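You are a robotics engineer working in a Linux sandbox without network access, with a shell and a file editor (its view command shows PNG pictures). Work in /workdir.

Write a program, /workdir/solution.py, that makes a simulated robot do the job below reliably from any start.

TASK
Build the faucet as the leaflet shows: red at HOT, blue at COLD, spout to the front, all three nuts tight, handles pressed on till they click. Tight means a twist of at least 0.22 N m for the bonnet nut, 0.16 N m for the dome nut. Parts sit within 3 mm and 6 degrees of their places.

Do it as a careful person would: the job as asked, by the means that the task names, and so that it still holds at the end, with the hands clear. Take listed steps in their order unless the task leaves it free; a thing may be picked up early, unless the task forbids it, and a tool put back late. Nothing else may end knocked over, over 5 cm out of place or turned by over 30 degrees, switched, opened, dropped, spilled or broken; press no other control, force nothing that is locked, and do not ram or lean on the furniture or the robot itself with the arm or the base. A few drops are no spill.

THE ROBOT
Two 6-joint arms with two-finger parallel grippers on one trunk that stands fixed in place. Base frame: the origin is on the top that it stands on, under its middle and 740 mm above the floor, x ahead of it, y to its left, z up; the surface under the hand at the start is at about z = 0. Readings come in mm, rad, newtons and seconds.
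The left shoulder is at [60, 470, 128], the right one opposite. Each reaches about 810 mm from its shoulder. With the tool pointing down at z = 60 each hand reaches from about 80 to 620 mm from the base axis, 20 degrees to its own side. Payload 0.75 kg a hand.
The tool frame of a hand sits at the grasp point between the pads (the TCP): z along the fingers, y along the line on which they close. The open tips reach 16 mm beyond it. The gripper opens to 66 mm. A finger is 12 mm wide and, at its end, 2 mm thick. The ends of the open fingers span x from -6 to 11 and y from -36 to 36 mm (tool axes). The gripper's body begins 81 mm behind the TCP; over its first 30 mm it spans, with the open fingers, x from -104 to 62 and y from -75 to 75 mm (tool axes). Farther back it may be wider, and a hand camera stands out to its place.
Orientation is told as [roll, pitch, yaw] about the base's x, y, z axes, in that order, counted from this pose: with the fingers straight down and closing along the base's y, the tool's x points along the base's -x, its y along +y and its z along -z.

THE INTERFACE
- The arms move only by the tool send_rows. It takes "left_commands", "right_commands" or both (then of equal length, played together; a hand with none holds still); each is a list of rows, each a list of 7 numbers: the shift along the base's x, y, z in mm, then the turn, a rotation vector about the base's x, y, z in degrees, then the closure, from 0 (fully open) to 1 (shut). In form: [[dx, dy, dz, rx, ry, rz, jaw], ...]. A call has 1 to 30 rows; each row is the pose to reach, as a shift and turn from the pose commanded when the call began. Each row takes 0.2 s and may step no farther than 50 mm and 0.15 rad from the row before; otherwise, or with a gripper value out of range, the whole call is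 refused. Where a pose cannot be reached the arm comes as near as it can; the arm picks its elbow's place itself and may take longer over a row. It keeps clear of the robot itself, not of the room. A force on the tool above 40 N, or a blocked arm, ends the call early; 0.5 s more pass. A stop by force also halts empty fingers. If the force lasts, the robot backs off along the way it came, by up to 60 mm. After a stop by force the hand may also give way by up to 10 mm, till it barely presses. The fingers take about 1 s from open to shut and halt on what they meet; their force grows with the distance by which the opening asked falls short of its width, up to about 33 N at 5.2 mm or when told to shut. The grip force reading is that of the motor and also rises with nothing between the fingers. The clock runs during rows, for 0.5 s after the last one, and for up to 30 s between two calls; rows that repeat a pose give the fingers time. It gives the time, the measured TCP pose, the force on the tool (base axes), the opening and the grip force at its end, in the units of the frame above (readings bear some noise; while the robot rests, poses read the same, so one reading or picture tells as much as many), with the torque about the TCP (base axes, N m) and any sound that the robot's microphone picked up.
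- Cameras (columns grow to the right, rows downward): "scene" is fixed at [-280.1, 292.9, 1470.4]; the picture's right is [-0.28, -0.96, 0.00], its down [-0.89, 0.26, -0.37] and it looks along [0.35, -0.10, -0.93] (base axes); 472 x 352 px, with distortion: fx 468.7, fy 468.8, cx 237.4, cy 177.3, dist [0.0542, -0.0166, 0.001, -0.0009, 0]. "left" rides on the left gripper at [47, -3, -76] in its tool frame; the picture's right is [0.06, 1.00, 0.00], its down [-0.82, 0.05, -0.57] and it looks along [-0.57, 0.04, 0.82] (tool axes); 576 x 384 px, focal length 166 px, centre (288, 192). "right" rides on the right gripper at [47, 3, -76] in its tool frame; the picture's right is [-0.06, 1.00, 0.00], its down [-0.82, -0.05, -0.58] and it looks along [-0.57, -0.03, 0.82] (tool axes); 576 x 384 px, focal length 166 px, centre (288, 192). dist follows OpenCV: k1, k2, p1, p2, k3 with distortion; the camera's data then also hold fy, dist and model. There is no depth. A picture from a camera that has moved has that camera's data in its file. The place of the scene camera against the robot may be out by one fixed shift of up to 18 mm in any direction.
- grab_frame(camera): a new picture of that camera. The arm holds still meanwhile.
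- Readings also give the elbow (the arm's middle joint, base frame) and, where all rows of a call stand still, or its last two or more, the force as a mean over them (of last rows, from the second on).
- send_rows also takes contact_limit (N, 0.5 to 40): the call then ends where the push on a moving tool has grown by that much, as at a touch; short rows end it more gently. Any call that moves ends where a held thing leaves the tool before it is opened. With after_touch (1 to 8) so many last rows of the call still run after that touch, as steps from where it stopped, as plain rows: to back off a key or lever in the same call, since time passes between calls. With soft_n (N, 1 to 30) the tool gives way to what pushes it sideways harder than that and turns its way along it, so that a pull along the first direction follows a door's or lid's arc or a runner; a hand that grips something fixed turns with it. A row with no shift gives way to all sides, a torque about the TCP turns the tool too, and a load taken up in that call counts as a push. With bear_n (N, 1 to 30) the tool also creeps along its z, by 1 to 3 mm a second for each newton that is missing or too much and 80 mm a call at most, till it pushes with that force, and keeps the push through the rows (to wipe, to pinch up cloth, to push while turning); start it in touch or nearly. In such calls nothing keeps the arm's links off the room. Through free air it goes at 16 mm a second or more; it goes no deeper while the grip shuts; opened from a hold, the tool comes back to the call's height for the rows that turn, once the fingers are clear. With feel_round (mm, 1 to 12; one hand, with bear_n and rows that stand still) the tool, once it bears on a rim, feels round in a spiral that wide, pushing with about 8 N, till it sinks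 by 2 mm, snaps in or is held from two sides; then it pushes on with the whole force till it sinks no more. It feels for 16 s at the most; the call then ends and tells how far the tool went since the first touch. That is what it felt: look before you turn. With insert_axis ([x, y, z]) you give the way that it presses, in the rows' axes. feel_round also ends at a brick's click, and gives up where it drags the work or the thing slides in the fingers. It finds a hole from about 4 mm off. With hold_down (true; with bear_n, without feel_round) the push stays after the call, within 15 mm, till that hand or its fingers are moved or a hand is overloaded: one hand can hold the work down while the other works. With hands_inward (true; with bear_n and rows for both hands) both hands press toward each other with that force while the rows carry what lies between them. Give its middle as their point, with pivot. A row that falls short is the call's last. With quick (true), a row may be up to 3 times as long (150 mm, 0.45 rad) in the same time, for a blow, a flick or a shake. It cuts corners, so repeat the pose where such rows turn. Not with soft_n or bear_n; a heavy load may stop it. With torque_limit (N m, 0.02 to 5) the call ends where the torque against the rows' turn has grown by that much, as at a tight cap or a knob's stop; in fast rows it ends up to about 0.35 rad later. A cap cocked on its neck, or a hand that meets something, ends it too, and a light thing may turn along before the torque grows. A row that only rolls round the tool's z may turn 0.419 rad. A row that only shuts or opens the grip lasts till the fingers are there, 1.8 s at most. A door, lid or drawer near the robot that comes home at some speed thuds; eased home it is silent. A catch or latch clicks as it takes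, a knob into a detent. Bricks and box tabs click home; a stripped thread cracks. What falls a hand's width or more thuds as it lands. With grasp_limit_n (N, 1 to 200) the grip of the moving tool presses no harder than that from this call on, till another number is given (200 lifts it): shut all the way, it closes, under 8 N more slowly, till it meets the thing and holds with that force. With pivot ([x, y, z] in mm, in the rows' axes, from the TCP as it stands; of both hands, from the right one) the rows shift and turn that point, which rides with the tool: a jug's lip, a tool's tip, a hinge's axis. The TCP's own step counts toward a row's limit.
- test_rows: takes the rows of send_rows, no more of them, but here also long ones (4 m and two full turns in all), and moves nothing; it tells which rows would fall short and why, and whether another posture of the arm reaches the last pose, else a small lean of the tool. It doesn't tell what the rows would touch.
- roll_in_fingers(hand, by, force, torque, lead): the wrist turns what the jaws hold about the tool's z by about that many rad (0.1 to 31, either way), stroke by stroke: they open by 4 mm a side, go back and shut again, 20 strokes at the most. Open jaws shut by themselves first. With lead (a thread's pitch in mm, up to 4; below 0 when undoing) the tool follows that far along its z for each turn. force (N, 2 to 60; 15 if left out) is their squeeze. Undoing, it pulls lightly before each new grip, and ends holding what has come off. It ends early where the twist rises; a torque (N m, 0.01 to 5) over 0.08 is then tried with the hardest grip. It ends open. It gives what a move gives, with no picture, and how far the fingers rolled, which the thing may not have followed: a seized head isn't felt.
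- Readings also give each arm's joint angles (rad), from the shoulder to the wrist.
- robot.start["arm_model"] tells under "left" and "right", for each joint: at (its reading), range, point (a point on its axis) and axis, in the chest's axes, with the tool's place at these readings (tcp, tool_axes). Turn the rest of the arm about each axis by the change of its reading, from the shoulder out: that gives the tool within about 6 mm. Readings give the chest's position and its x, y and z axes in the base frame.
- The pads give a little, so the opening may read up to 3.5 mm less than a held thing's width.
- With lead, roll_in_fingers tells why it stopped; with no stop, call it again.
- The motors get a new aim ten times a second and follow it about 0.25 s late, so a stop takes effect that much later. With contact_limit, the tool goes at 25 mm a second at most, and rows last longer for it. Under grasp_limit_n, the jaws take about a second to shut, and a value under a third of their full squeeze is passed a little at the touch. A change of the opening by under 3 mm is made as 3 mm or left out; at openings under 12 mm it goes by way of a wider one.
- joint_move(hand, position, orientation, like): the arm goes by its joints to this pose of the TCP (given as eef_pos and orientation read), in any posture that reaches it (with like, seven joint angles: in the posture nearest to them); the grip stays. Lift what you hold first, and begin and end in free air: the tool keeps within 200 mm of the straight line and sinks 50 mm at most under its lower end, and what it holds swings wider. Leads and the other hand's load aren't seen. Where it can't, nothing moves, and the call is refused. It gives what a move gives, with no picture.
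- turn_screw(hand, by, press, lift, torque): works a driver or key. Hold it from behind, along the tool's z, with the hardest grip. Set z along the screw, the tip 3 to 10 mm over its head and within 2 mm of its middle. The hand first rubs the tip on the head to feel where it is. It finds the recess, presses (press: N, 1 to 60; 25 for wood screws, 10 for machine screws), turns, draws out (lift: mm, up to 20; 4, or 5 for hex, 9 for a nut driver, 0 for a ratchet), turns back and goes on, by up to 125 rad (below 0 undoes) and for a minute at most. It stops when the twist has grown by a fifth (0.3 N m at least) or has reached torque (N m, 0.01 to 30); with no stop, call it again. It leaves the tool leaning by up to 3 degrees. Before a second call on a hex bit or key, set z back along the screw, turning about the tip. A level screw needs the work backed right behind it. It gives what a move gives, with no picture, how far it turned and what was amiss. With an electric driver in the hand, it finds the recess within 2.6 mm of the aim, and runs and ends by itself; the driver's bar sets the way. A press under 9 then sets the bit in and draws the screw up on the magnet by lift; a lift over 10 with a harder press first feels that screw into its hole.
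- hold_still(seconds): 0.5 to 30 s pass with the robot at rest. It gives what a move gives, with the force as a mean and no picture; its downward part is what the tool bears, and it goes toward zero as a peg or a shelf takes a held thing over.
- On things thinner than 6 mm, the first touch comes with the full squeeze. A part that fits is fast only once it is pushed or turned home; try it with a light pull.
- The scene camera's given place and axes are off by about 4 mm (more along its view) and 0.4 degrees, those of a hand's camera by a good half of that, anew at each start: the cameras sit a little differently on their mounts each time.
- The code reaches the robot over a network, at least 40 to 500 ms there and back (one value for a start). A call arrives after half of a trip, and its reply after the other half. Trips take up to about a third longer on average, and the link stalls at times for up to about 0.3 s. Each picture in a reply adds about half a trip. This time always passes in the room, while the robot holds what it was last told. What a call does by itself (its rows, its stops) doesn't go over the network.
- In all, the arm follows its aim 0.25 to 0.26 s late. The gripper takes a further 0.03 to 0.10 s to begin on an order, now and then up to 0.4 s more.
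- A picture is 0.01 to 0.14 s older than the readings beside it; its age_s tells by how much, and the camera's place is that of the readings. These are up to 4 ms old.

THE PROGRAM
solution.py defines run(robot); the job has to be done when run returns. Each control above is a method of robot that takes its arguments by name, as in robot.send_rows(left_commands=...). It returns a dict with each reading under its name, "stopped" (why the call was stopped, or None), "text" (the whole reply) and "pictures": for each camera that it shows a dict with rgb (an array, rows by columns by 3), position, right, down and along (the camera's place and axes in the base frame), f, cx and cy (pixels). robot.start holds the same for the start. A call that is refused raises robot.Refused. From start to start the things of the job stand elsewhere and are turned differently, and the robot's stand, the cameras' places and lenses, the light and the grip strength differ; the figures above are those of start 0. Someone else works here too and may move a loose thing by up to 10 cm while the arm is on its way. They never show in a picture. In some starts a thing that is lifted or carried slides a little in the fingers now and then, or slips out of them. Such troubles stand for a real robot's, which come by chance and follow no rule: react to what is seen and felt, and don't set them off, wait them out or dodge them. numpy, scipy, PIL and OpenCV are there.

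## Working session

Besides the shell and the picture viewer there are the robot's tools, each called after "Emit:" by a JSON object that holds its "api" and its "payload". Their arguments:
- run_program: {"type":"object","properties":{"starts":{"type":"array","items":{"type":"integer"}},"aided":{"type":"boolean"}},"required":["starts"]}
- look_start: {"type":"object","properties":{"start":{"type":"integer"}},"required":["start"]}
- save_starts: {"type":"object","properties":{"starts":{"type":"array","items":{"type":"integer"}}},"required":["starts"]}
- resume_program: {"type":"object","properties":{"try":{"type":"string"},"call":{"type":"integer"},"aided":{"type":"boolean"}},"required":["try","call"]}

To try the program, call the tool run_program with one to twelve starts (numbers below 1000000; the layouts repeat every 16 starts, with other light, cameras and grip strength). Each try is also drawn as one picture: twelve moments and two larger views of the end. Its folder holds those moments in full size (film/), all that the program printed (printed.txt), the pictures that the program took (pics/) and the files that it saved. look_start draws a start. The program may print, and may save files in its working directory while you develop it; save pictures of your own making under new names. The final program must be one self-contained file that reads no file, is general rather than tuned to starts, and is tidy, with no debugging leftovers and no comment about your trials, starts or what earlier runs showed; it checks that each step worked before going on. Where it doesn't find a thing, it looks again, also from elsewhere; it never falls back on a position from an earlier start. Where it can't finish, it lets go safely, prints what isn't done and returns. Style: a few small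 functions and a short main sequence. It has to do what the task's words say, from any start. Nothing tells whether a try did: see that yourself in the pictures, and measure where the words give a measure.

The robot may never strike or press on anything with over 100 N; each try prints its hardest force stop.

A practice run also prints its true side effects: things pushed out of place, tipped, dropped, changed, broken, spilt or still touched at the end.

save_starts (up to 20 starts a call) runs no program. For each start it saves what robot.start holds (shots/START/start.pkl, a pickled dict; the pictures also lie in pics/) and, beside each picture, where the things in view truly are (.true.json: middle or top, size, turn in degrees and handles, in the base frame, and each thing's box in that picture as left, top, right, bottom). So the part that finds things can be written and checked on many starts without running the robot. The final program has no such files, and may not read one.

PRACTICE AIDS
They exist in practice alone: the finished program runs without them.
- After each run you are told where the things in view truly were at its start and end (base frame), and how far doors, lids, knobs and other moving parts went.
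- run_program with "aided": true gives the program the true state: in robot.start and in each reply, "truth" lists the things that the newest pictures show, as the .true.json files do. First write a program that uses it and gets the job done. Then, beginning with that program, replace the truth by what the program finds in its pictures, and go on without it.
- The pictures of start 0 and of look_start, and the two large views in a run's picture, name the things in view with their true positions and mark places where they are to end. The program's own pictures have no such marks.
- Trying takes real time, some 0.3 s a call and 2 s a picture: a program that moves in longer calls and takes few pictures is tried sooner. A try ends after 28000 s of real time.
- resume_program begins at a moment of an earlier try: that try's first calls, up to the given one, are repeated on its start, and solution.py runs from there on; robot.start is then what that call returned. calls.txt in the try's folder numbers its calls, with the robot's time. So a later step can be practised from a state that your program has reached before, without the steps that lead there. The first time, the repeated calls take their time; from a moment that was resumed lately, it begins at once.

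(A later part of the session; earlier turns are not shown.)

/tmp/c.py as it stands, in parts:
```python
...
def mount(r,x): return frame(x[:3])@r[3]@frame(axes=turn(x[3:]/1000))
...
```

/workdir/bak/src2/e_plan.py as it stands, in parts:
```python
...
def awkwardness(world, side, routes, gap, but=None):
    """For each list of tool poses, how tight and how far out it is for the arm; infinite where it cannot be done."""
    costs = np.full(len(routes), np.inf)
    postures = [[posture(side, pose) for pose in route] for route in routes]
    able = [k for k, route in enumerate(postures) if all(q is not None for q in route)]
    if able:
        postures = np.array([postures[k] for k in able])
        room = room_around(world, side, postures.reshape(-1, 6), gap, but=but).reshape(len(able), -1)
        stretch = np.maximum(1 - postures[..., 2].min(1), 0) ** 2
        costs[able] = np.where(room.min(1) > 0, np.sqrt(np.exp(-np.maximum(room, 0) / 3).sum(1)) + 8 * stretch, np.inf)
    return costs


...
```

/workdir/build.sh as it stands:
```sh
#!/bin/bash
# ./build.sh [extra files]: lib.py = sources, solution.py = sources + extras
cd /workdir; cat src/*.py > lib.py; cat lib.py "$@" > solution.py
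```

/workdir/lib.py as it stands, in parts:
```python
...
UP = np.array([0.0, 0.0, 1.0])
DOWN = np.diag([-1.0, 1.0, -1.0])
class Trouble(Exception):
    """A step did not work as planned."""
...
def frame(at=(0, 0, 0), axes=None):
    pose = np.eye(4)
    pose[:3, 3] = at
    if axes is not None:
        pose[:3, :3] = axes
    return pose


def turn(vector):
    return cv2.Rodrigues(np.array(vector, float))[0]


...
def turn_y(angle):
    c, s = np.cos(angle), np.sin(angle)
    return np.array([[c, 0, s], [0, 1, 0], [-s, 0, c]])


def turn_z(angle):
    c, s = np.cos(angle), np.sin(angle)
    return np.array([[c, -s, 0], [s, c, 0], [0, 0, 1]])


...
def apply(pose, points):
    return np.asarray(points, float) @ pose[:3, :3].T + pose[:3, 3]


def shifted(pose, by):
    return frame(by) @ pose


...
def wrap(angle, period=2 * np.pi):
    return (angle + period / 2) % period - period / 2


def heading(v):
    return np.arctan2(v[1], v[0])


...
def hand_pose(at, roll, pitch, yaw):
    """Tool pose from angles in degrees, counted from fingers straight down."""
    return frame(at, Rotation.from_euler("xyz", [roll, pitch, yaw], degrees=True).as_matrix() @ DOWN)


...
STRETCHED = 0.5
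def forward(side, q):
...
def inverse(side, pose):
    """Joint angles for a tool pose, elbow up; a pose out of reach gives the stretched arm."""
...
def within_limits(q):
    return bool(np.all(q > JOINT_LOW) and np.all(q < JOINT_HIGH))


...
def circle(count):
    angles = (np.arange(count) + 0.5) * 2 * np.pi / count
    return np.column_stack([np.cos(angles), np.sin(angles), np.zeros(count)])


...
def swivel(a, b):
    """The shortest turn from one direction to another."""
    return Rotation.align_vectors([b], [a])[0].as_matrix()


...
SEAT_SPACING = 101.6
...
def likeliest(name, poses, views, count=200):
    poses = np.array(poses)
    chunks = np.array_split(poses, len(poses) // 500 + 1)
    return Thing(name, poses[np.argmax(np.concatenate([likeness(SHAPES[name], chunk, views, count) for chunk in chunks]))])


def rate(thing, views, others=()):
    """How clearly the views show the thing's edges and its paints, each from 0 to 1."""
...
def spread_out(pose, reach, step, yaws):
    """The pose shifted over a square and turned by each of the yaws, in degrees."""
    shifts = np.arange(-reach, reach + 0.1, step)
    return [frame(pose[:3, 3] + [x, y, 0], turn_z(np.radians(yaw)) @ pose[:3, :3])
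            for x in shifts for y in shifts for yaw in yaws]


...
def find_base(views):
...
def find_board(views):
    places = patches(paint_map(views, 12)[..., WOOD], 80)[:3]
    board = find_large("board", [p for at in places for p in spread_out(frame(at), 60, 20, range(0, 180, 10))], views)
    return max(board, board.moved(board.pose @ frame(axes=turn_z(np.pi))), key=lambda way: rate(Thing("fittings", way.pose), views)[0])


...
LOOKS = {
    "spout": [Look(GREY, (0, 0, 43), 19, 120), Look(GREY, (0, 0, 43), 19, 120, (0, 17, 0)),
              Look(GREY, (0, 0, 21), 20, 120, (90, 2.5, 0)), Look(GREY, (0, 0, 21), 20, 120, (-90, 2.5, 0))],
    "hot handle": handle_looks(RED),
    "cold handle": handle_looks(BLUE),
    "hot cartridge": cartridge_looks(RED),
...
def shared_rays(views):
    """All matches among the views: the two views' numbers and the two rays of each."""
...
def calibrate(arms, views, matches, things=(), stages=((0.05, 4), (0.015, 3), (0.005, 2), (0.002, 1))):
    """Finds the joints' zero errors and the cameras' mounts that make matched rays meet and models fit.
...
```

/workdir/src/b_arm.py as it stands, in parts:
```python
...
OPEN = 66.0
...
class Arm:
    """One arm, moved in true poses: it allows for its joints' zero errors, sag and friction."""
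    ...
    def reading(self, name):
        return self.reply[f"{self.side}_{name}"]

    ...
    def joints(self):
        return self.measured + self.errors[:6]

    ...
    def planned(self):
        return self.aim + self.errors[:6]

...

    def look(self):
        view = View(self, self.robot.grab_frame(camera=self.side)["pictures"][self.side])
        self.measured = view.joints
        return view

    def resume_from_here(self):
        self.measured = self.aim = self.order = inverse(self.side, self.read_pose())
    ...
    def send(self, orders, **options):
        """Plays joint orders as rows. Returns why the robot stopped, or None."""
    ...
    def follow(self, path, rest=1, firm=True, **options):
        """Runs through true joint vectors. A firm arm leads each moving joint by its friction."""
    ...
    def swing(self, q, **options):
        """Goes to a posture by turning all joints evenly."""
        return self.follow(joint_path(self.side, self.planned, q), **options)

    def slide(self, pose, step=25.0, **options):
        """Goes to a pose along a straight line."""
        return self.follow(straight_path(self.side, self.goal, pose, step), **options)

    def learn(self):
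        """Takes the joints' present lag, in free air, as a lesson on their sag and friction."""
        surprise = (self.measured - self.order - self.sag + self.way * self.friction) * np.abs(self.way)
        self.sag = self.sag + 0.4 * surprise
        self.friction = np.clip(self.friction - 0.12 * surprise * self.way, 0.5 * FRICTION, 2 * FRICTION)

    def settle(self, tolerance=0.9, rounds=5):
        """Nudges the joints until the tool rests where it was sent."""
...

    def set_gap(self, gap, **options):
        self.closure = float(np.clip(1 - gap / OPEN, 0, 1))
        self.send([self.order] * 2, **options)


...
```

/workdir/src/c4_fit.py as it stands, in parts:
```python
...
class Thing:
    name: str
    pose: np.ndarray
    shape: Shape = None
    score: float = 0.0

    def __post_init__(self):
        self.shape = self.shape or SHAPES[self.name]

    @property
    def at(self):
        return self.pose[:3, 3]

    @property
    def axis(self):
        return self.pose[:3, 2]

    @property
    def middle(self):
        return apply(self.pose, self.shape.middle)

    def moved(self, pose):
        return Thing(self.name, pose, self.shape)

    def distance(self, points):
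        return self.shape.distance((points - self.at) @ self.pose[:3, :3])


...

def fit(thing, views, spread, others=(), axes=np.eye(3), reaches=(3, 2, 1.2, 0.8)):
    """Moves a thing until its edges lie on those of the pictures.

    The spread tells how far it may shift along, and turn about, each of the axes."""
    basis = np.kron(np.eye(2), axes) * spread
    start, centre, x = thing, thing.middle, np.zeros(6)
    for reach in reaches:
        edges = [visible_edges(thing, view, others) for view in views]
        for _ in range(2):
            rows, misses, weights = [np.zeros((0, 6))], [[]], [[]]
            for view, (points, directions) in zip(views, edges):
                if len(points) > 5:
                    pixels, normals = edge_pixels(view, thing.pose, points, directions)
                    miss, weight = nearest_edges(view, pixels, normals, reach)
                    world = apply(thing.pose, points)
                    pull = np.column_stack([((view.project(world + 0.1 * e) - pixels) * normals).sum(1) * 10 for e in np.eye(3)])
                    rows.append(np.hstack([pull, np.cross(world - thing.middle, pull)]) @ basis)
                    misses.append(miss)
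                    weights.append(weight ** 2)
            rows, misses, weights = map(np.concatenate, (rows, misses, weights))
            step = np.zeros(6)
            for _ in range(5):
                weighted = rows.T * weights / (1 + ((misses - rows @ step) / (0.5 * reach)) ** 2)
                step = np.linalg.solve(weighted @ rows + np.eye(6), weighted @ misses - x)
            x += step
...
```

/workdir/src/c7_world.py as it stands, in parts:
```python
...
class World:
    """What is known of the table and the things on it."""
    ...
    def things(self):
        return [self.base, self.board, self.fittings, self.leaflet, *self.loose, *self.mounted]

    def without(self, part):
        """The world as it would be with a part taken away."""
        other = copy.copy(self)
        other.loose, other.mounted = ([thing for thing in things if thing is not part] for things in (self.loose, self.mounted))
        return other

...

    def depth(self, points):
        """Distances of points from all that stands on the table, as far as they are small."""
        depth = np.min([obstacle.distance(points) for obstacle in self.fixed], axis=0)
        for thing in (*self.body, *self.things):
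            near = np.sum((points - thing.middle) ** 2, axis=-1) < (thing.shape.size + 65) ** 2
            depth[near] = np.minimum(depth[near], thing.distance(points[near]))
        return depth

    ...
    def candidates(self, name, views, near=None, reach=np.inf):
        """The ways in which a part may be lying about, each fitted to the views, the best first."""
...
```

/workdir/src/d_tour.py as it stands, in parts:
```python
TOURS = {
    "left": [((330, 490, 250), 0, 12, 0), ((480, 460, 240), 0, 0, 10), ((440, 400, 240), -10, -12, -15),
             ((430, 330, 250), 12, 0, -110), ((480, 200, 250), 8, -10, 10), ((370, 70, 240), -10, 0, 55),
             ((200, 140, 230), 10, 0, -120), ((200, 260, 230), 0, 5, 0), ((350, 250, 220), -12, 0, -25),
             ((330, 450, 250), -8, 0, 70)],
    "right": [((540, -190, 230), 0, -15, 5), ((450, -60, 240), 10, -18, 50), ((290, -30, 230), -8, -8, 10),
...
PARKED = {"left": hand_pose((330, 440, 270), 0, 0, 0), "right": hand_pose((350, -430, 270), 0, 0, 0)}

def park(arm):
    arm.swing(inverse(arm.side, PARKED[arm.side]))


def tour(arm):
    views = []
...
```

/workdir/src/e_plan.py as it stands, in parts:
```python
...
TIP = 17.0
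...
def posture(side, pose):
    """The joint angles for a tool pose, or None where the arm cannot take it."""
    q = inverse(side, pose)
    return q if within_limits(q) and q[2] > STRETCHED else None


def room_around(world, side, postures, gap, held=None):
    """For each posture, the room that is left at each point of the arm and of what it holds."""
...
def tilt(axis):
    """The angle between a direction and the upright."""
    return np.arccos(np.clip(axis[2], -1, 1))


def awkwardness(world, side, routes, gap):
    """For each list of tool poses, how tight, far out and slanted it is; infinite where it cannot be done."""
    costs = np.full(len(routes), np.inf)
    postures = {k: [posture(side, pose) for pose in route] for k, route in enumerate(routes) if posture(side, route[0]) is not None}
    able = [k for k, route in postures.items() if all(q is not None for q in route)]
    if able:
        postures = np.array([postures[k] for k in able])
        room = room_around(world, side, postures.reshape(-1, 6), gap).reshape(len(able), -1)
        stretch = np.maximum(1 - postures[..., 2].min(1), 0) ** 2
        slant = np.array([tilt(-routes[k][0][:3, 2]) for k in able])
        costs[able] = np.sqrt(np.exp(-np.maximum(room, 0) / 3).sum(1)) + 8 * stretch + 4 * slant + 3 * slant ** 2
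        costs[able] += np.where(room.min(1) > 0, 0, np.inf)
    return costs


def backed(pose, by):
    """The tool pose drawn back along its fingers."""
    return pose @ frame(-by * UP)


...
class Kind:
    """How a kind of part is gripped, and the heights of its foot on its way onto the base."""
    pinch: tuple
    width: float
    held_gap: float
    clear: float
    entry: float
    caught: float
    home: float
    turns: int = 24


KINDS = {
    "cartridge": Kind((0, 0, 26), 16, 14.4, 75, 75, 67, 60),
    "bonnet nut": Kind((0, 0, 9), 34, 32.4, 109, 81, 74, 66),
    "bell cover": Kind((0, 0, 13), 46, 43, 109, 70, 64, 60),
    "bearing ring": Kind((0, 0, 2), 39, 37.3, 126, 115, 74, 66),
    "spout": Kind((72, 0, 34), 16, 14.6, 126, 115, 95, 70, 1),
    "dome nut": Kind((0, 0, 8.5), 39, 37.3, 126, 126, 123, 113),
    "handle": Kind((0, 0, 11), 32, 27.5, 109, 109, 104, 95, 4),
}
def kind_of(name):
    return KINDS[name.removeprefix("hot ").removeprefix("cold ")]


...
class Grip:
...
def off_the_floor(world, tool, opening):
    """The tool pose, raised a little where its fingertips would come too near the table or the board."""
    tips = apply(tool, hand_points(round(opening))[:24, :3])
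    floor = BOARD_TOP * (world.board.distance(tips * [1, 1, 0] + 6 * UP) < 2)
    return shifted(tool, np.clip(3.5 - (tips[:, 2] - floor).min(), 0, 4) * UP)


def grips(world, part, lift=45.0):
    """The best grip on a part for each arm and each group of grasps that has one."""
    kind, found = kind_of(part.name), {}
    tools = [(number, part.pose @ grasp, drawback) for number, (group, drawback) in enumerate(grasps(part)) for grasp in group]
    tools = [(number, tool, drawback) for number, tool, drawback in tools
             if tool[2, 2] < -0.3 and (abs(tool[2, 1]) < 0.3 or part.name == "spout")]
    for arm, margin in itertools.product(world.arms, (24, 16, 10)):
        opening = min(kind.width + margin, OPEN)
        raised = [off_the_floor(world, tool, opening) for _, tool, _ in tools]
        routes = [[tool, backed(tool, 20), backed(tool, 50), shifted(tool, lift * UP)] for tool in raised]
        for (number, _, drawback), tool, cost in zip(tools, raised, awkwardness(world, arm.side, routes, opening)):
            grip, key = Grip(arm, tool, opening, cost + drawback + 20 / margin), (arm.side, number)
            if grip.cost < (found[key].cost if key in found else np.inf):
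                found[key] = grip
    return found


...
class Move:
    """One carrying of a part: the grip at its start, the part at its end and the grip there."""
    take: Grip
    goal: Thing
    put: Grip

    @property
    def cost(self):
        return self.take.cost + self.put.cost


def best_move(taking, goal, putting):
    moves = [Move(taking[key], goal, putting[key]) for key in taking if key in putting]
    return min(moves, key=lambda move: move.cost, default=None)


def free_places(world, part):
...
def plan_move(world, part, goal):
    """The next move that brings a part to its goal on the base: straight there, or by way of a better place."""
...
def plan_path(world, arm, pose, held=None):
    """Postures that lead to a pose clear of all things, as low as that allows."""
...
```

```bash
cd /workdir && python - <<'E'
p='/workdir/src/c4_fit.py'; s=open(p).read()
s=s.replace('''def fit(thing, views, spread, others=(), axes=np.eye(3), reaches=(3, 2, 1.2, 0.8)):
    """Moves a thing until its edges lie on those of the pictures.

    The spread tells how far it may shift along, and turn about, each of the axes."""
    basis = np.kron(np.eye(2), axes) * spread
    start, centre, x = thing, thing.middle, np.zeros(6)
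''','''def fit(thing, views, spread, others=(), pivot=None, reaches=(3, 2, 1.2, 0.8)):
    """Moves a thing until its edges lie on those of the pictures.

    The spread tells how far it may shift along, and turn about, each axis of the pivot frame."""
    pivot = frame(thing.middle) if pivot is None else pivot
    basis = np.kron(np.eye(2), pivot[:3, :3]) * spread
    start, centre, x = thing, pivot[:3, 3], np.zeros(6)
''').replace("np.cross(world - thing.middle, pull)","np.cross(world - centre, pull)")
s=s.replace("    score: float = 0.0\n","    score: tuple = (0.0, 0.0)\n")
open(p,'w').write(s)
p='/workdir/src/e_plan.py'; s=open(p).read()
s=s.replace('''    home: float
    turns: int = 24
''','''    home: float
    least_score: float
    turns: int = 24
''')
for a,b in (("67, 60)","67, 60, 0.17)"),("74, 66),\n    \"bell","74, 66, 0.5),\n    \"bell"),("64, 60)","64, 60, 0.5)"),("115, 74, 66)","115, 74, 66, 0.55)"),("95, 70, 1)","95, 70, 0.4, 1)"),("123, 113)","123, 113, 0.52)"),("104, 95, 4)","104, 95, 0.42, 4)")):
    assert a in s,a; s=s.replace(a,b)
s=s.replace('''        raised = [off_the_floor(world, tool, opening) for _, tool, _ in tools]
        routes = [[tool, backed(tool, 20), backed(tool, 50), shifted(tool, lift * UP)] for tool in raised]
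        for (number, _, drawback), tool, cost in zip(tools, raised, awkwardness(world, arm.side, routes, opening)):
            grip, key = Grip(arm, tool, opening, cost + drawback + 20 / margin), (arm.side, number)
''','''        untried = [(number, off_the_floor(world, tool, opening), drawback) for number, tool, drawback in tools
                   if (arm.side, number) not in found and posture(arm.side, tool) is not None]
        routes = [[tool, backed(tool, 20), backed(tool, 50), shifted(tool, lift * UP)] for _, tool, _ in untried]
        for (number, tool, drawback), cost in zip(untried, awkwardness(world, arm.side, routes, opening)):
            grip, key = Grip(arm, tool, opening, cost + drawback + 20 / margin), (arm.side, number)
''')
s=s.replace('''    postures = {k: [posture(side, pose) for pose in route] for k, route in enumerate(routes) if posture(side, route[0]) is not None}
    able = [k for k, route in postures.items() if all(q is not None for q in route)]
''','''    postures = [[posture(side, pose) for pose in route] for route in routes]
    able = [k for k, route in enumerate(postures) if all(q is not None for q in route)]
''')
open(p,'w').write(s)
p='/workdir/src/d_tour.py'; s=open(p).read()
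s=s.replace('''def park(arm):
    arm.swing(inverse(arm.side, PARKED[arm.side]))


''','').replace("    park(arm)\n","    arm.swing(inverse(arm.side, PARKED[arm.side]))\n")
open(p,'w').write(s)
p='/workdir/src/c7_world.py'; s=open(p).read()
s=s.replace('''    def depth(self, points):
''','''    def place_base(self, base):
        """Takes a new pose of the base, with all that is on it."""
        change = base.pose @ np.linalg.inv(self.base.pose)
        for thing in (self.base, *self.mounted):
            thing.pose = change @ thing.pose

    def depth(self, points):
''')
open(p,'w').write(s)
p='/workdir/src/b_arm.py'; s=open(p).read()
s=s.replace('''        self.measured = view.joints
        return view
''','''        self.measured = view.joints
        self.robot.seen(view)  #dev
        return view
''')
s=s.replace('''    def learn(self):''','''    def roll(self, angle, step=0.13, **options):
        """Turns the last joint alone."""
        start = self.planned
        rolls = np.linspace(start[5], angle, int(abs(angle - start[5]) / step) + 2)[1:]
        return self.follow([np.r_[start[:5], roll] for roll in rolls], **options)

    def learn(self):''')
s=s.replace('''    def set_gap(self, gap, **options):
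        self.closure = float(np.clip(1 - gap / OPEN, 0, 1))
        self.send([self.order] * 2, **options)
''','''    def set_gap(self, gap):
        self.closure = float(np.clip(1 - gap / OPEN, 0, 1))
        return self.send([self.order] * 2)
''')
s=s.replace('''    def look(self):''','''    @property
    def lag(self):
        """How far the tool stands above where it was sent."""
        return self.pose[2, 3] - self.goal[2, 3]

    @property
    def twist(self):
        return abs(self.reading("ft_torque")[2])

    def look(self):''')
open(p,'w').write(s)
E
cat > src/f_watch.py <<'E'
# -------------------------------------------------------- moving and looking

def must(stop):
    if stop:
        raise Trouble(stop)


def park(world, arm):
    if np.abs(arm.goal - PARKED[arm.side]).max() > 0.5:
        must(arm.follow(plan_path(world, arm, PARKED[arm.side])))


def travel(world, arm, pose, held=None):
    """Takes one hand to a pose, with the other one out of its way."""
    for other in world.arms:
        if other is not arm:
            park(world, other)
    must(arm.follow(plan_path(world, arm, pose, held)))


def is_sure(part):
    return np.prod(part.score) > kind_of(part.name).least_score


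def look_from(world, point, back, height, avoid=()):
    """Takes a view of a point from a free place above it and to one side, away from earlier views."""
    options = []
    for arm, yaw, pitch in itertools.product(world.arms, np.radians(range(0, 360, 15)), (0, 0.35)):
        pose = frame(point, turn_z(yaw) @ turn_y(-pitch) @ DOWN) @ frame((back, 0, -height))
        effort = np.abs(inverse(arm.side, pose) - arm.planned).sum() + 8 * awkwardness(world, arm.side, [[pose]], OPEN)[0]
        eye = apply(pose, arm.mount[:3, 3])
        sight = np.linspace(eye, point, 12)[:-3]
        hidden = 9 * (world.depth(sight).min() < 3) + sum(12 * max(1 - np.linalg.norm(eye - view.eye) / 150, 0) for view in avoid)
        options.append((effort + hidden, arm, pose))
    cost, arm, pose = min(options, key=lambda option: option[0])
    if not np.isfinite(cost):
        raise Trouble("no hand can look there")
    arm.closure = 0.0
    travel(world, arm, pose)
    return arm.look()


def add_parts(world, name, views, count=1, **where):
    """Enters so many parts of a name as the views show for sure. Returns them."""
    found = []
    for part in world.candidates(name, views, **where):
        if len(found) < count and is_sure(part) and all(np.linalg.norm(part.middle - other.middle) > 25 for other in found):
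            found.append(part)
    world.loose += found
    return found


def search(world, name, near):
    """Looks for a part: round where it was last known, then all over the table."""
    views = []
    for _ in range(3 if near is not None else 0):
        views.append(look_from(world, near * [1, 1, 0], 20, 170, views))
        found = add_parts(world, name, views, near=near, reach=170) if len(views) > 1 else []
        if found:
            return found[0]
    for arm in world.arms:
        for stop in TOURS[arm.side]:
            arm.closure = 0.0
            travel(world, arm, hand_pose(*stop))
            views.append(arm.look())
    for part in add_parts(world, name, views):
        return part
    raise Trouble(f"the {name} is nowhere to be seen")


def see_loose(world, part, views):
    """The part as fitted to near views of it."""
    others, upright = world.without(part).things, abs(part.axis[2]) > 0.99
    spin = not upright or kind_of(part.name).turns < 24
    guess = likeliest(part.name, spread_out(part.pose, 4, 2, (-3, 0, 3) if spin else (0,)), views, 400)
    lean = 0 if upright else 0.06
    fits = [fit(start, views, [3, 3, 1, lean, lean, 0.06 * spin], others) for start in (part, guess)]
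    return best_rated(fits, views, others)


def best_rated(things, views, others):
    for thing in things:
        thing.score = rate(thing, views, others)
    return max(things, key=lambda thing: thing.score[0] ** 2 * thing.score[1])


def see_held(world, view, held):
    """The held part, in the tool's frame, as a view shows it: it may have slid or tilted between the pads."""
    pinch, roll = frame((0, 0, TIP - 5)), 0.08 if held.name == "spout" else 0.015
    starts = [pinch @ frame((0, 0, slid), turn_y(lean)) @ np.linalg.inv(pinch) @ held.pose
              for slid, lean in ((0, 0), (4, 0), (0, -0.2), (0, 0.2), (4, -0.2), (4, 0.2))]
    fits = [fit(held.moved(view.tool @ start), [view], [2, 0.2, 1.5, roll, 0.06, 0.02], world.things, view.tool @ pinch)
            for start in starts]
    best = best_rated(fits, [view], world.things)
    best = fits[0] if fits[0].score[0] > best.score[0] - 0.03 else best
    trace("held", view, best)  #dev
    return best.moved(np.linalg.inv(view.tool) @ best.pose)


def watch_base(world, view, *others):
    """Refits the base to a view."""
    others = [*world.things[1:], *others]
    base = fit(world.base, [view], [3, 3, 1.5, 0, 0, 0.02], others, reaches=(5, 3, 2, 1.2, 0.8))
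    base.score = rate(base, [view], others)
    trace("base", view, base)  #dev
    world.place_base(base)


def inspect(world, part):
    """Looks from the side at a part on the base, and enters its height and turn as seen."""
    kind, rest = kind_of(part.name), world.without(part)
    view = look_from(world, part.at + 15 * UP, 50, 75)
    watch_base(world, view)
    starts = [part.moved(shifted(part.pose, (height - above_base(world, part)) * UP)) for height in np.arange(kind.home, kind.entry + 4, 4)]
    spread = [0.7, 0.7, 2, 0.02, 0.02, 0.1 * (kind.turns < 24)]
    seen = best_rated([fit(start, [view], spread, rest.things, frame(start.at)) for start in starts], [view], rest.things)
    trace("inspect", view, seen)  #dev
    return seen


def above_base(world, part):
    return part.at[2] - world.base.at[2]


E
cat > src/g_hands.py <<'E'
# ------------------------------------------------------- picking and placing

def reach_for(world, part, move):
    """Brings the open hand down round a part. Returns the part as seen, or None if it is not where it was."""
    arm, views, seen = move.take.arm, [], part
    grasp = np.linalg.inv(part.pose) @ move.take.tool
    arm.closure = 1 - move.take.opening / OPEN
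    travel(world, arm, backed(move.take.tool, 50))
    for back in (50, 18):
        must(arm.slide(backed(seen.pose @ grasp, back)))
        arm.settle(1.5)
        views.append(arm.look())
        seen = see_loose(world.without(part), seen, views[-1:])
        trace("loose", views[-1], seen)  #dev
        if not is_sure(seen):
            must(arm.slide(backed(arm.goal, 50 - back)))
            return None
    tool = seen.pose @ grasp
    must(arm.slide(backed(tool, 8)))
    arm.settle(1.2, 3)
    must(arm.slide(tool, step=3))
    return seen


def check_hold(arm, name):
    if abs(arm.gap - kind_of(name).held_gap) > 4.5:
        raise Trouble(f"the fingers do not hold the {name}")


def pick_up(world, arm, part):
    """Grips and lifts a part. Returns it in the tool's frame."""
    must(arm.set_gap(0))
    trace("shut", arm)  #dev
    check_hold(arm, part.name)
    held = part.moved(np.linalg.inv(arm.pose) @ part.pose)
    held = held.moved(shifted(held.pose, [0, -apply(held.pose, kind_of(part.name).pinch)[1], 0]))
    must(arm.slide(shifted(arm.goal, 50 * UP), step=8))
    check_hold(arm, part.name)
    return see_held(world, arm.look(), held)


def tool_for(held, goal, planned):
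    """The tool pose, near the planned one, that brings a held part to a goal pose."""
    axes = swivel(planned[:3, :3] @ held.axis, goal[:3, 2]) @ planned[:3, :3]
    turns = kind_of(held.name).turns
    if turns < 24:
        spin = heading((goal[:3, :3].T @ axes @ held.pose[:3, :3])[:, 0])
        axes = turn(-wrap(spin, 2 * np.pi / turns) * goal[:3, 2]) @ axes
    return frame(goal[:3, 3] - axes @ held.at, axes)


def let_go(arm, opening):
    """Eases off, opens the fingers and draws them back."""
    arm.slide(shifted(arm.goal, max(arm.lag - 1, 0) * UP))
    arm.set_gap(opening)
    must(arm.slide(backed(arm.goal, 50), step=12))


def set_down(world, move, held):
    """Puts a held part on the table."""
    arm = move.put.arm
    travel(world, arm, shifted(tool_for(held, move.goal.pose, move.put.tool), 40 * UP), held)
    held = see_held(world, arm.look(), held)
    tool = tool_for(held, move.goal.pose, move.put.tool)
    must(arm.slide(shifted(tool, 8 * UP)))
    arm.settle(2, 2)
    for height in (4, 1, -2):
        if arm.lag < 2:
            must(arm.slide(shifted(tool, height * UP), step=1.5))
    trace("set down", arm)  #dev
    let_go(arm, move.put.opening)


def line_up(world, move, held, height):
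    """Brings a held part to rest at a height over its place, by sight. Returns it with the tool pose for that place."""
    arm, place = move.put.arm, np.linalg.inv(world.base.pose) @ move.goal.pose
    lift = (height - kind_of(held.name).home) * UP
    for _ in range(3):
        must(arm.slide(shifted(tool_for(held, move.goal.pose, move.put.tool), lift), step=8))
        arm.settle(0.6)
        view = arm.look()
        check_hold(arm, held.name)
        watch_base(world, view, held.moved(view.tool @ held.pose))
        held, move.goal.pose = see_held(world, view, held), world.base.pose @ place
        miss = apply(view.tool, held.at) - move.goal.at - lift
        trace("miss", miss)  #dev
        if np.linalg.norm(miss * [1, 1, 0.3]) < (0.9 if height < kind_of(held.name).entry + 5 else 2.5):
            break
    return held, tool_for(held, move.goal.pose, move.put.tool)


def rock(arm):
    """Circles the tool, wider and wider, until what it holds sinks in. Returns whether it did."""
    centre = arm.goal
    for radius in (1.2, 2.2, 3.2):
        must(arm.follow([inverse(arm.side, shifted(centre, radius * out)) for out in (*circle(8), np.zeros(3))]))
        trace("rock", arm)  #dev
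        if arm.lag < 2.5:
            return True
    return False


def lower(world, arm, tool, kind):
    """Lowers a held part from over its place for as long as it goes and the hand has room."""
    for height in np.linspace(kind.entry - 1, kind.home, int((kind.entry - kind.home) / 3) + 1):
        pose = shifted(tool, (height - kind.home) * UP)
        if height < kind.caught and room_around(world, arm.side, [inverse(arm.side, pose)], arm.gap).min() < -0.5:
            break
        must(arm.slide(pose, step=1.5))
        trace("lower", arm)  #dev
        if arm.lag > 3 and (height + arm.lag < kind.caught or not rock(arm)):
            break


def put_on(world, move, held):
    """Puts a held part on the base, and lets go once it is caught there."""
    arm, kind = move.put.arm, kind_of(held.name)
    travel(world, arm, shifted(tool_for(held, move.goal.pose, move.put.tool), (kind.clear + 12 - kind.home) * UP), held)
    for _ in range(3):
        held, tool = line_up(world, move, held, kind.clear + 12)
        held, tool = line_up(world, move, held, kind.entry + 3)
        lower(world, arm, tool, kind)
        view = arm.look()
        held = see_held(world, view, held)
        offset = apply(view.tool, held.at) - move.goal.at
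        trace("offset", offset)  #dev
        if offset[2] < kind.caught - kind.home + 1.5 and np.hypot(*offset[:2]) < 3:
            let_go(arm, move.put.opening)
            world.mounted.append(move.goal)
            return
        must(arm.slide(shifted(tool, (kind.clear + 12 - kind.home) * UP), step=5))
    raise Trouble(f"the {held.name} does not go on")


def bring(world, name, x):
    """Gets a part of that name onto its place along the base, by as many moves as that needs."""
    for _ in range(6):
        goal = Thing(name, world.base.pose @ frame((x, 0, kind_of(name).home), turn_z(-np.pi / 2)))
        part = max((part for part in world.loose if part.name == name), key=lambda part: part.at[1], default=None)
        part = part or search(world, name, world.last_seen)
        move = plan_move(world, part, goal)
        trace("move", name, move)  #dev
        seen = reach_for(world, part, move)
        world.loose, world.last_seen = world.without(part).loose, part.middle
        if seen is None:
            search(world, name, part.middle)
            continue
        held = pick_up(world, move.take.arm, seen)
        if move.goal is goal:
            put_on(world, move, held)
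            return goal
        set_down(world, move, held)
        world.loose.append(move.goal)
    raise Trouble(f"the {name} cannot be brought to the base")


# ---------------------------------------------------- screwing and pressing

def free_rolls(world, arm, pose, gap):
    """The posture for an upright tool pose, and the widest range through which the hand can roll there."""
    q, rolls = inverse(arm.side, pose), np.linspace(-2.85, 2.85, 39)
    if not within_limits(np.r_[q[:5], 0]) or q[2] < STRETCHED:
        return q, 0.0, 0.0
    free = room_around(world, arm.side, [np.r_[q[:5], roll] for roll in rolls], gap).min(1) > 0
    runs = [[roll for roll, _ in run] for ok, run in itertools.groupby(zip(rolls, free), key=lambda pair: pair[1]) if ok]
    widest = max(runs, key=len, default=[0.0])
    return q, widest[0], widest[-1]


def stroke(arm, end, torque):
    """Turns what the fingers hold until the wrist is at its end or the twist is reached. Returns whether it is."""
    while arm.planned[5] < end - 0.01:
        if arm.roll(end, 0.045, firm=False, torque_limit=0.13):
            for _ in range(8):
                arm.roll(arm.planned[5] + 0.015, firm=False, rest=2)
                trace("wind", arm)  #dev
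                if arm.twist > torque:
                    return True
    return False


def tighten(world, nut, torque):
    """Screws a nut down, stroke by stroke, until it takes the torque."""
    kind, turned = kind_of(nut.name), 0.0
    opening = kind.width + 12

    def grip_pose(lift=0.0):
        return frame(nut.at + (5.5 + TIP + lift) * UP, DOWN)

    arm = max(world.arms, key=lambda arm: np.ptp(free_rolls(world, arm, grip_pose(), opening)[1:]))
    q, start, end = free_rolls(world, arm, grip_pose(), opening)
    if end - start < 0.5:
        raise Trouble(f"there is no room to turn the {nut.name}")
    arm.closure = 1 - opening / OPEN
    travel(world, arm, shifted(forward(arm.side, np.r_[q[:5], start]), 45 * UP))
    while turned < 50:
        lift = max(3 - turned / 6, 0)
        must(arm.swing(np.r_[inverse(arm.side, grip_pose(lift))[:5], start]))
        watch_base(world, arm.look())
        must(arm.follow([np.r_[inverse(arm.side, grip_pose(lift))[:5], start]]))
        arm.settle()
        must(arm.set_gap(0))
        trace("stroke grip", arm)  #dev
        check_hold(arm, nut.name)
        tight = stroke(arm, end, torque)
        turned += arm.joints[5] - start
        trace("stroke", arm, turned)  #dev
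        arm.roll(arm.joints[5], firm=False)
        if tight:
            return let_go(arm, opening)
        arm.set_gap(opening)
    raise Trouble(f"the {nut.name} does not get tight")


def press(world, part, top, gap, depth):
    """Presses a part down with the fingertips, until it clicks or the arm lags by the depth. Returns whether it clicked."""
    tools = [frame(part.at + (top + TIP) * UP, turn_z(yaw) @ DOWN) @ frame((-3, 0, 0)) for yaw in np.radians(range(0, 360, 15))]
    lift = max(part.seen_height - above_base(world, part), 0) + 6
    costs = {(arm, k): cost + 0.1 * abs(inverse(arm.side, tools[k]) - arm.planned).sum() for arm in world.arms
             for k, cost in enumerate(awkwardness(world, arm.side, [[shifted(tool, (lift + 6) * UP)] for tool in tools], gap))}
    arm, k = min(costs, key=costs.get)
    arm.closure = 1 - gap / OPEN
    travel(world, arm, shifted(tools[k], (lift + 20) * UP))
    must(arm.slide(shifted(tools[k], lift * UP)))
    arm.settle()
    clicked = False
    while not clicked and arm.lag < depth and arm.pose[2, 3] > tools[k][2, 3] - 12:
        if arm.slide(shifted(arm.goal, -2.5 * UP), step=1.25):
            break
        trace("press", arm)  #dev
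        clicked = "click" in arm.reply["text"]
    must(arm.slide(shifted(tools[k], (lift + 25) * UP), step=8))
    return clicked


E
cat > src/h_job.py <<'E'
# ------------------------------------------------------------------ the job

def survey(arms):
    """Looks over the table with both hands, calibrates them on what they see, and finds the things."""
    arms[1].swing(inverse("right", PARKED["right"]))
    views = tour(arms[0]) + tour(arms[1])
    matches = shared_rays(views)
    calibrate(arms, views, matches)
    large = [thing.moved(shifted(thing.pose, -thing.at[2] * UP)) for thing in (find_base(views), find_board(views))]
    world = World(arms, views, *calibrate(arms, views, matches, large, ((0.003, 4), (0.002, 2), (0.002, 1))))
    for name in LOOKS:
        add_parts(world, name, views, sum(step[0] == name for step in STEPS))
    world.last_seen = None
    trace("survey", world)  #dev
    return world


def install(world, name, x):
    part = bring(world, name, x)
    seen = inspect(world, part)
    part.seen_height = above_base(world, seen)
    if name == "bonnet nut":
        tighten(world, part, 0.33)
    elif name == "dome nut":
        tighten(world, part, 0.26)
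    elif name == "spout":
        press(world, part, 43, 28, 7)
    elif "handle" in name:
        press(world, part, 26, 6, 15)
    else:
        return
    inspect(world, part)


STEPS = [("hot cartridge", -SEAT_SPACING), ("cold cartridge", SEAT_SPACING), ("bonnet nut", -SEAT_SPACING), ("bonnet nut", SEAT_SPACING),
         ("bell cover", -SEAT_SPACING), ("bell cover", SEAT_SPACING), ("bearing ring", 0), ("spout", 0), ("dome nut", 0),
         ("hot handle", -SEAT_SPACING), ("cold handle", SEAT_SPACING)]


def run(robot):
    arms = [Arm(robot, "left"), Arm(robot, "right")]
    world = survey(arms)
    for name, x in STEPS:
        install(world, name, x)
    for arm in arms:
        park(world, arm)
E
cat > rec.py <<'E'


import pickle as _pk, time as _time, traceback as _tb
np.set_printoptions(precision=1,suppress=True,linewidth=200)
_REC=None
class Recorder:
    def __init__(s, robot):
        s.robot=robot; s.start=robot.start; s.Refused=robot.Refused; s.log=[]; s.notes=[]
    def __getattr__(s, name):
        def call(**kw):
            r=getattr(s.robot,name)(**kw); s.log.append((name,kw,r))
            if name=='send_rows':
                x=[l for l in r['text'].split('\n') if not l.startswith(('left','right','chest','t:'))]
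                if x: print(f'#{len(s.log)}  !!',*x)
            return r
        return call
    def seen(s,view): view.call=len(s.log); view.truth=s.log[-1][2].get('truth',[])
    def note(s,*a): s.notes.append((len(s.log),)+a)
    def dump(s): _pk.dump(dict(start=s.start,log=s.log,notes=s.notes),open('log.pkl','wb'))
def _true(view,th):
    n={'base':'faucet base','spout':'swivel spout'}.get(th.name,th.name)
    T=[t for t in view.truth if t['name']==n]
    if not T: return ''
    t=min(T,key=lambda t:np.linalg.norm(t['centre']-th.middle))
    return f" true-seen {t['centre']-th.middle} foot {t['foot_top_z'][0]:.0f} tilt {t['tilt']:.0f} yaw {t['yaw']:.0f}"
def trace(tag,*a):
    r=_REC; h=f'#{len(r.log)} {tag}:'
    if isinstance(a[0],View):
        v,th=a; r.note('fit',tag,v.call,th.name,th.pose.copy(),th.score)
        x=f" hand {apply(np.linalg.inv(v.tool),th.at)}" if tag=='held' else ''
        print(h,th.name,th.at,f'tilt {np.degrees(tilt(th.axis)):.0f} yaw {np.degrees(heading(th.pose[:3,0])):.1f} score %.2f/%.2f'%tuple(th.score)+x+_true(v,th))
    elif isinstance(a[0],Arm):
        m=a[0]; p,c=m.pose,m.goal
        print(h,p[:3,3],'miss',p[:3,3]-c[:3,3],'F',np.array(m.reading('contact_force')),'Tz %.2f q6 %.2f gap'%(m.reading('ft_torque')[2],m.joints[5]),m.gap,*(np.round(x,2) for x in a[1:]))
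    elif tag=='move':
        m=a[1]; print('\n'+h,a[0],m.take.arm.side,'cost %.1f'%m.cost,'at',m.take.tool[:3,3],'to',m.goal.at,'tilts %.0f %.0f'%tuple(np.degrees(tilt(-g.tool[:3,2])) for g in (m.take,m.put)),'cpu %.0f'%_time.process_time())
    elif tag=='survey':
        w=a[0]
        for m in w.arms: r.note('errors',m.side,m.errors.copy(),m.mount.copy())
        r.note('things',[(t.name,t.pose.copy()) for t in w.things])
        print(h,'base',w.base.at,[(t.name,round(float(np.prod(t.score)),2)) for t in w.loose])
    else: print(h,*a)
_run=run
def run(robot):
    global _REC
    _REC=Recorder(robot)
    try: _run(_REC)
    except Exception: print(_tb.format_exc())
    finally: _REC.dump()
E
./build.sh rec.py && python -c "import solution"
```

```text
(no output)
```

Emit:
{"api": "run_program", "payload": {"starts": [5], "aided": true}}

```text
start 5: the program ran to its end; ended at 1841 s after 981 calls; force stops 0; side effects: none; picture: runs/017_start5/film.png
truly, at the start (base frame, mm): faucet base middle [356.0, 152.0, 63.0], turned -91.0 degrees; hot cartridge middle [184.0, 266.0, 24.0], turned 94.0 degrees; bell cover middle [173.0, 156.0, 14.0], turned 169.0 degrees; cold cartridge middle [244.0, 155.0, 24.0], turned 130.0 degrees; bell cover middle [244.0, 30.0, 14.0], turned 87.0 degrees; bearing ring middle [261.0, 405.0, 22.0], turned -80.0 degrees; swivel spout middle [346.0, 495.0, 57.0], turned -80.0 degrees; bonnet nut middle [159.0, -28.0, 8.0], turned 38.0 degrees; hot handle middle [444.0, -181.0, 13.0], turned -80.0 degrees; bonnet nut middle [257.0, -77.0, 8.0], turned -70.0 degrees; cold handle middle [338.0, -92.0, 13.0], turned -37.0 degrees; dome nut middle [539.0, -80.0, 11.0], turned -83.0 degrees; small-parts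 cup middle [389.0, -380.0, 50.0], turned -92.0 degrees; mesh lid middle [409.0, -473.0, 13.0], turned -87.0 degrees; slotted lid middle [409.0, -563.0, 13.0], turned -88.0 degrees; cutlery cup middle [249.0, -380.0, 50.0], turned -88.0 degrees
truly, at the end (base frame, mm): faucet base middle [348.0, 154.0, 63.0], turned -91.0 degrees; bell cover middle [350.0, 256.0, 74.0], turned -71.0 degrees; bell cover middle [346.0, 54.0, 74.0], turned -20.0 degrees; swivel spout middle [256.0, 157.0, 113.0], turned -91.0 degrees; hot handle middle [350.0, 256.0, 105.0], turned 179.0 degrees; cold handle middle [346.0, 53.0, 106.0], turned -1.0 degrees; dome nut middle [348.0, 154.0, 125.0], turned 11.0 degrees; small-parts cup middle [389.0, -380.0, 50.0], turned -92.0 degrees; cutlery cup middle [249.0, -380.0, 50.0], turned -88.0 degrees; faucet parts board middle [345.0, 454.0, 25.0], turned -81.0 degrees; mesh lid middle [409.0, -473.0, 13.0], turned -87.0 degrees; cutlery cup middle [389.0, -282.0, 50.0], turned -93.0 degrees; cutlery cup middle [249.0, -282.0, 50.0], turned -89.0 degrees; slotted lid middle [409.0, -563.0, 13.0], turned -88.0 degrees; carrier frame middle [259.0, -600.0, 18.0], turned -90.0 degrees; carrier leaflet middle [628.0, -600.0, 133.0], turned -90.0 degrees
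90.7 score 0.70/0.82 true-seen [  1.1   0.2 -20.1] foot 0 tilt 0 yaw -91
#946 held: cold handle [345.7  49.9 111.9] tilt 0 yaw 179.3 score 0.86/0.92 hand [-2.1 -0.  22.6] true-seen [ 0.3  0.  -0.9] foot 111 tilt 0 yaw -1
#946 miss: [-0.  -2.3 -0.7]
#947 lower: [341.8  50.6 131.6] miss [-1.5  0.6  0.6] F [ 4.1  7.5 -0.7] Tz 0.00 q6 -2.81 gap 25.9
#948 lower: [342.6  51.1 130.3] miss [-0.7  1.1  2.5] F [ 7.8 16.4  2.1] Tz -0.04 q6 -2.81 gap 25.9
#949 lower: [343.1  51.3 128.9] miss [-0.3  1.3  4.4] F [ 7.  14.5  2.8] Tz 0.01 q6 -2.81 gap 25.9
#950 rock: [343.2  51.4 125.7] miss [-0.2  1.5  1.2] F [-0.4 -0.7  0.9] Tz 0.05 q6 -2.80 gap 25.9
#951 lower: [343.1  51.4 121.7] miss [-0.3  1.5  0.4] F [ 7.4 14.6  0.6] Tz -0.03 q6 -2.80 gap 25.9
#952 lower: [343.1  51.2 119.3] miss [-0.3  1.2  1.3] F [ 7.5 15.   0.7] Tz 0.04 q6 -2.80 gap 25.9
#953 held: cold handle [345.7  52.4  97. ] tilt 1 yaw 179.2 score 0.85/0.93 hand [-1.9  0.  22.6] true-seen [-0.6 -0.4 -1. ] foot 95 tilt 1 yaw -1
#953 offset: [0.1 0.2 1.4]
#960 base: base [348.3 155.2   0.2] tilt 0 yaw -90.9 score 0.69/0.85 true-seen [ -0.3  -1.2 -19.7] foot 0 tilt 0 yaw -91
#960 inspect: cold handle [345.9  54.6  96.2] tilt 1 yaw 177.9 score 0.81/0.90 true-seen [-0.8 -1.7 -3.2] foot 93 tilt 0 yaw -2
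#968 press: [347.9  51.6 141. ] miss [-0.9  0.1 -1.8] F [-0.5  1.5  2.1] Tz -0.02 q6 -0.18 gap 6.5
#969 press: [348.8  51.5 141.4] miss [ 0.  -0.   1.2] F [ 6.6 -8.4  0.7] Tz 0.00 q6 -0.19 gap 6.5
#970 press: [348.5  51.7 139.1] miss [-0.3  0.2  1.4] F [ 2.9 -5.1 -0.4] Tz 0.00 q6 -0.18 gap 6.5
#971 press: [348.2  51.4 135.6] miss [-0.5 -0.2  0.3] F [-0.9  1.6  5.8] Tz 0.06 q6 -0.18 gap 6.5
#972 press: [348.3  51.4 135.5] miss [-0.4 -0.2  2.7] F [ 2.1 -2.9 12.8] Tz 0.01 q6 -0.18 gap 6.5
#973 press: [348.3  51.4 135.5] miss [-0.4 -0.2  5.2] F [ 0.   0.3 12.5] Tz 0.03 q6 -0.18 gap 6.5
#974 press: [348.3  51.4 135.4] miss [-0.4 -0.2  7.6] F [-0.2  0.8 15.2] Tz 0.00 q6 -0.18 gap 6.5
#975 press: [348.3  51.4 135.4] miss [-0.4 -0.2 10.1] F [ 1.5 -0.3 17.9] Tz -0.01 q6 -0.18 gap 6.5
#976 press: [348.3  51.4 135.4] miss [-0.4 -0.2 12.6] F [-1.5  3.2 18.9] Tz -0.01 q6 -0.18 gap 6.5
#977 press: [348.4  51.4 135.4] miss [-0.3 -0.2 15.2] F [-1.9  2.7 22.9] Tz -0.01 q6 -0.18 gap 6.5
#980 base: base [348.6 154.8   0.1] tilt 0 yaw -90.9 score 0.72/0.85 true-seen [ -0.6  -0.8 -19.6] foot 0 tilt 0 yaw -91
#980 inspect: cold handle [347.   53.6  94.1] tilt 1 yaw 178.7 score 0.79/0.90 true-seen [-1.  -0.8 -1.1] foot 93 tilt 0 yaw -1
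```

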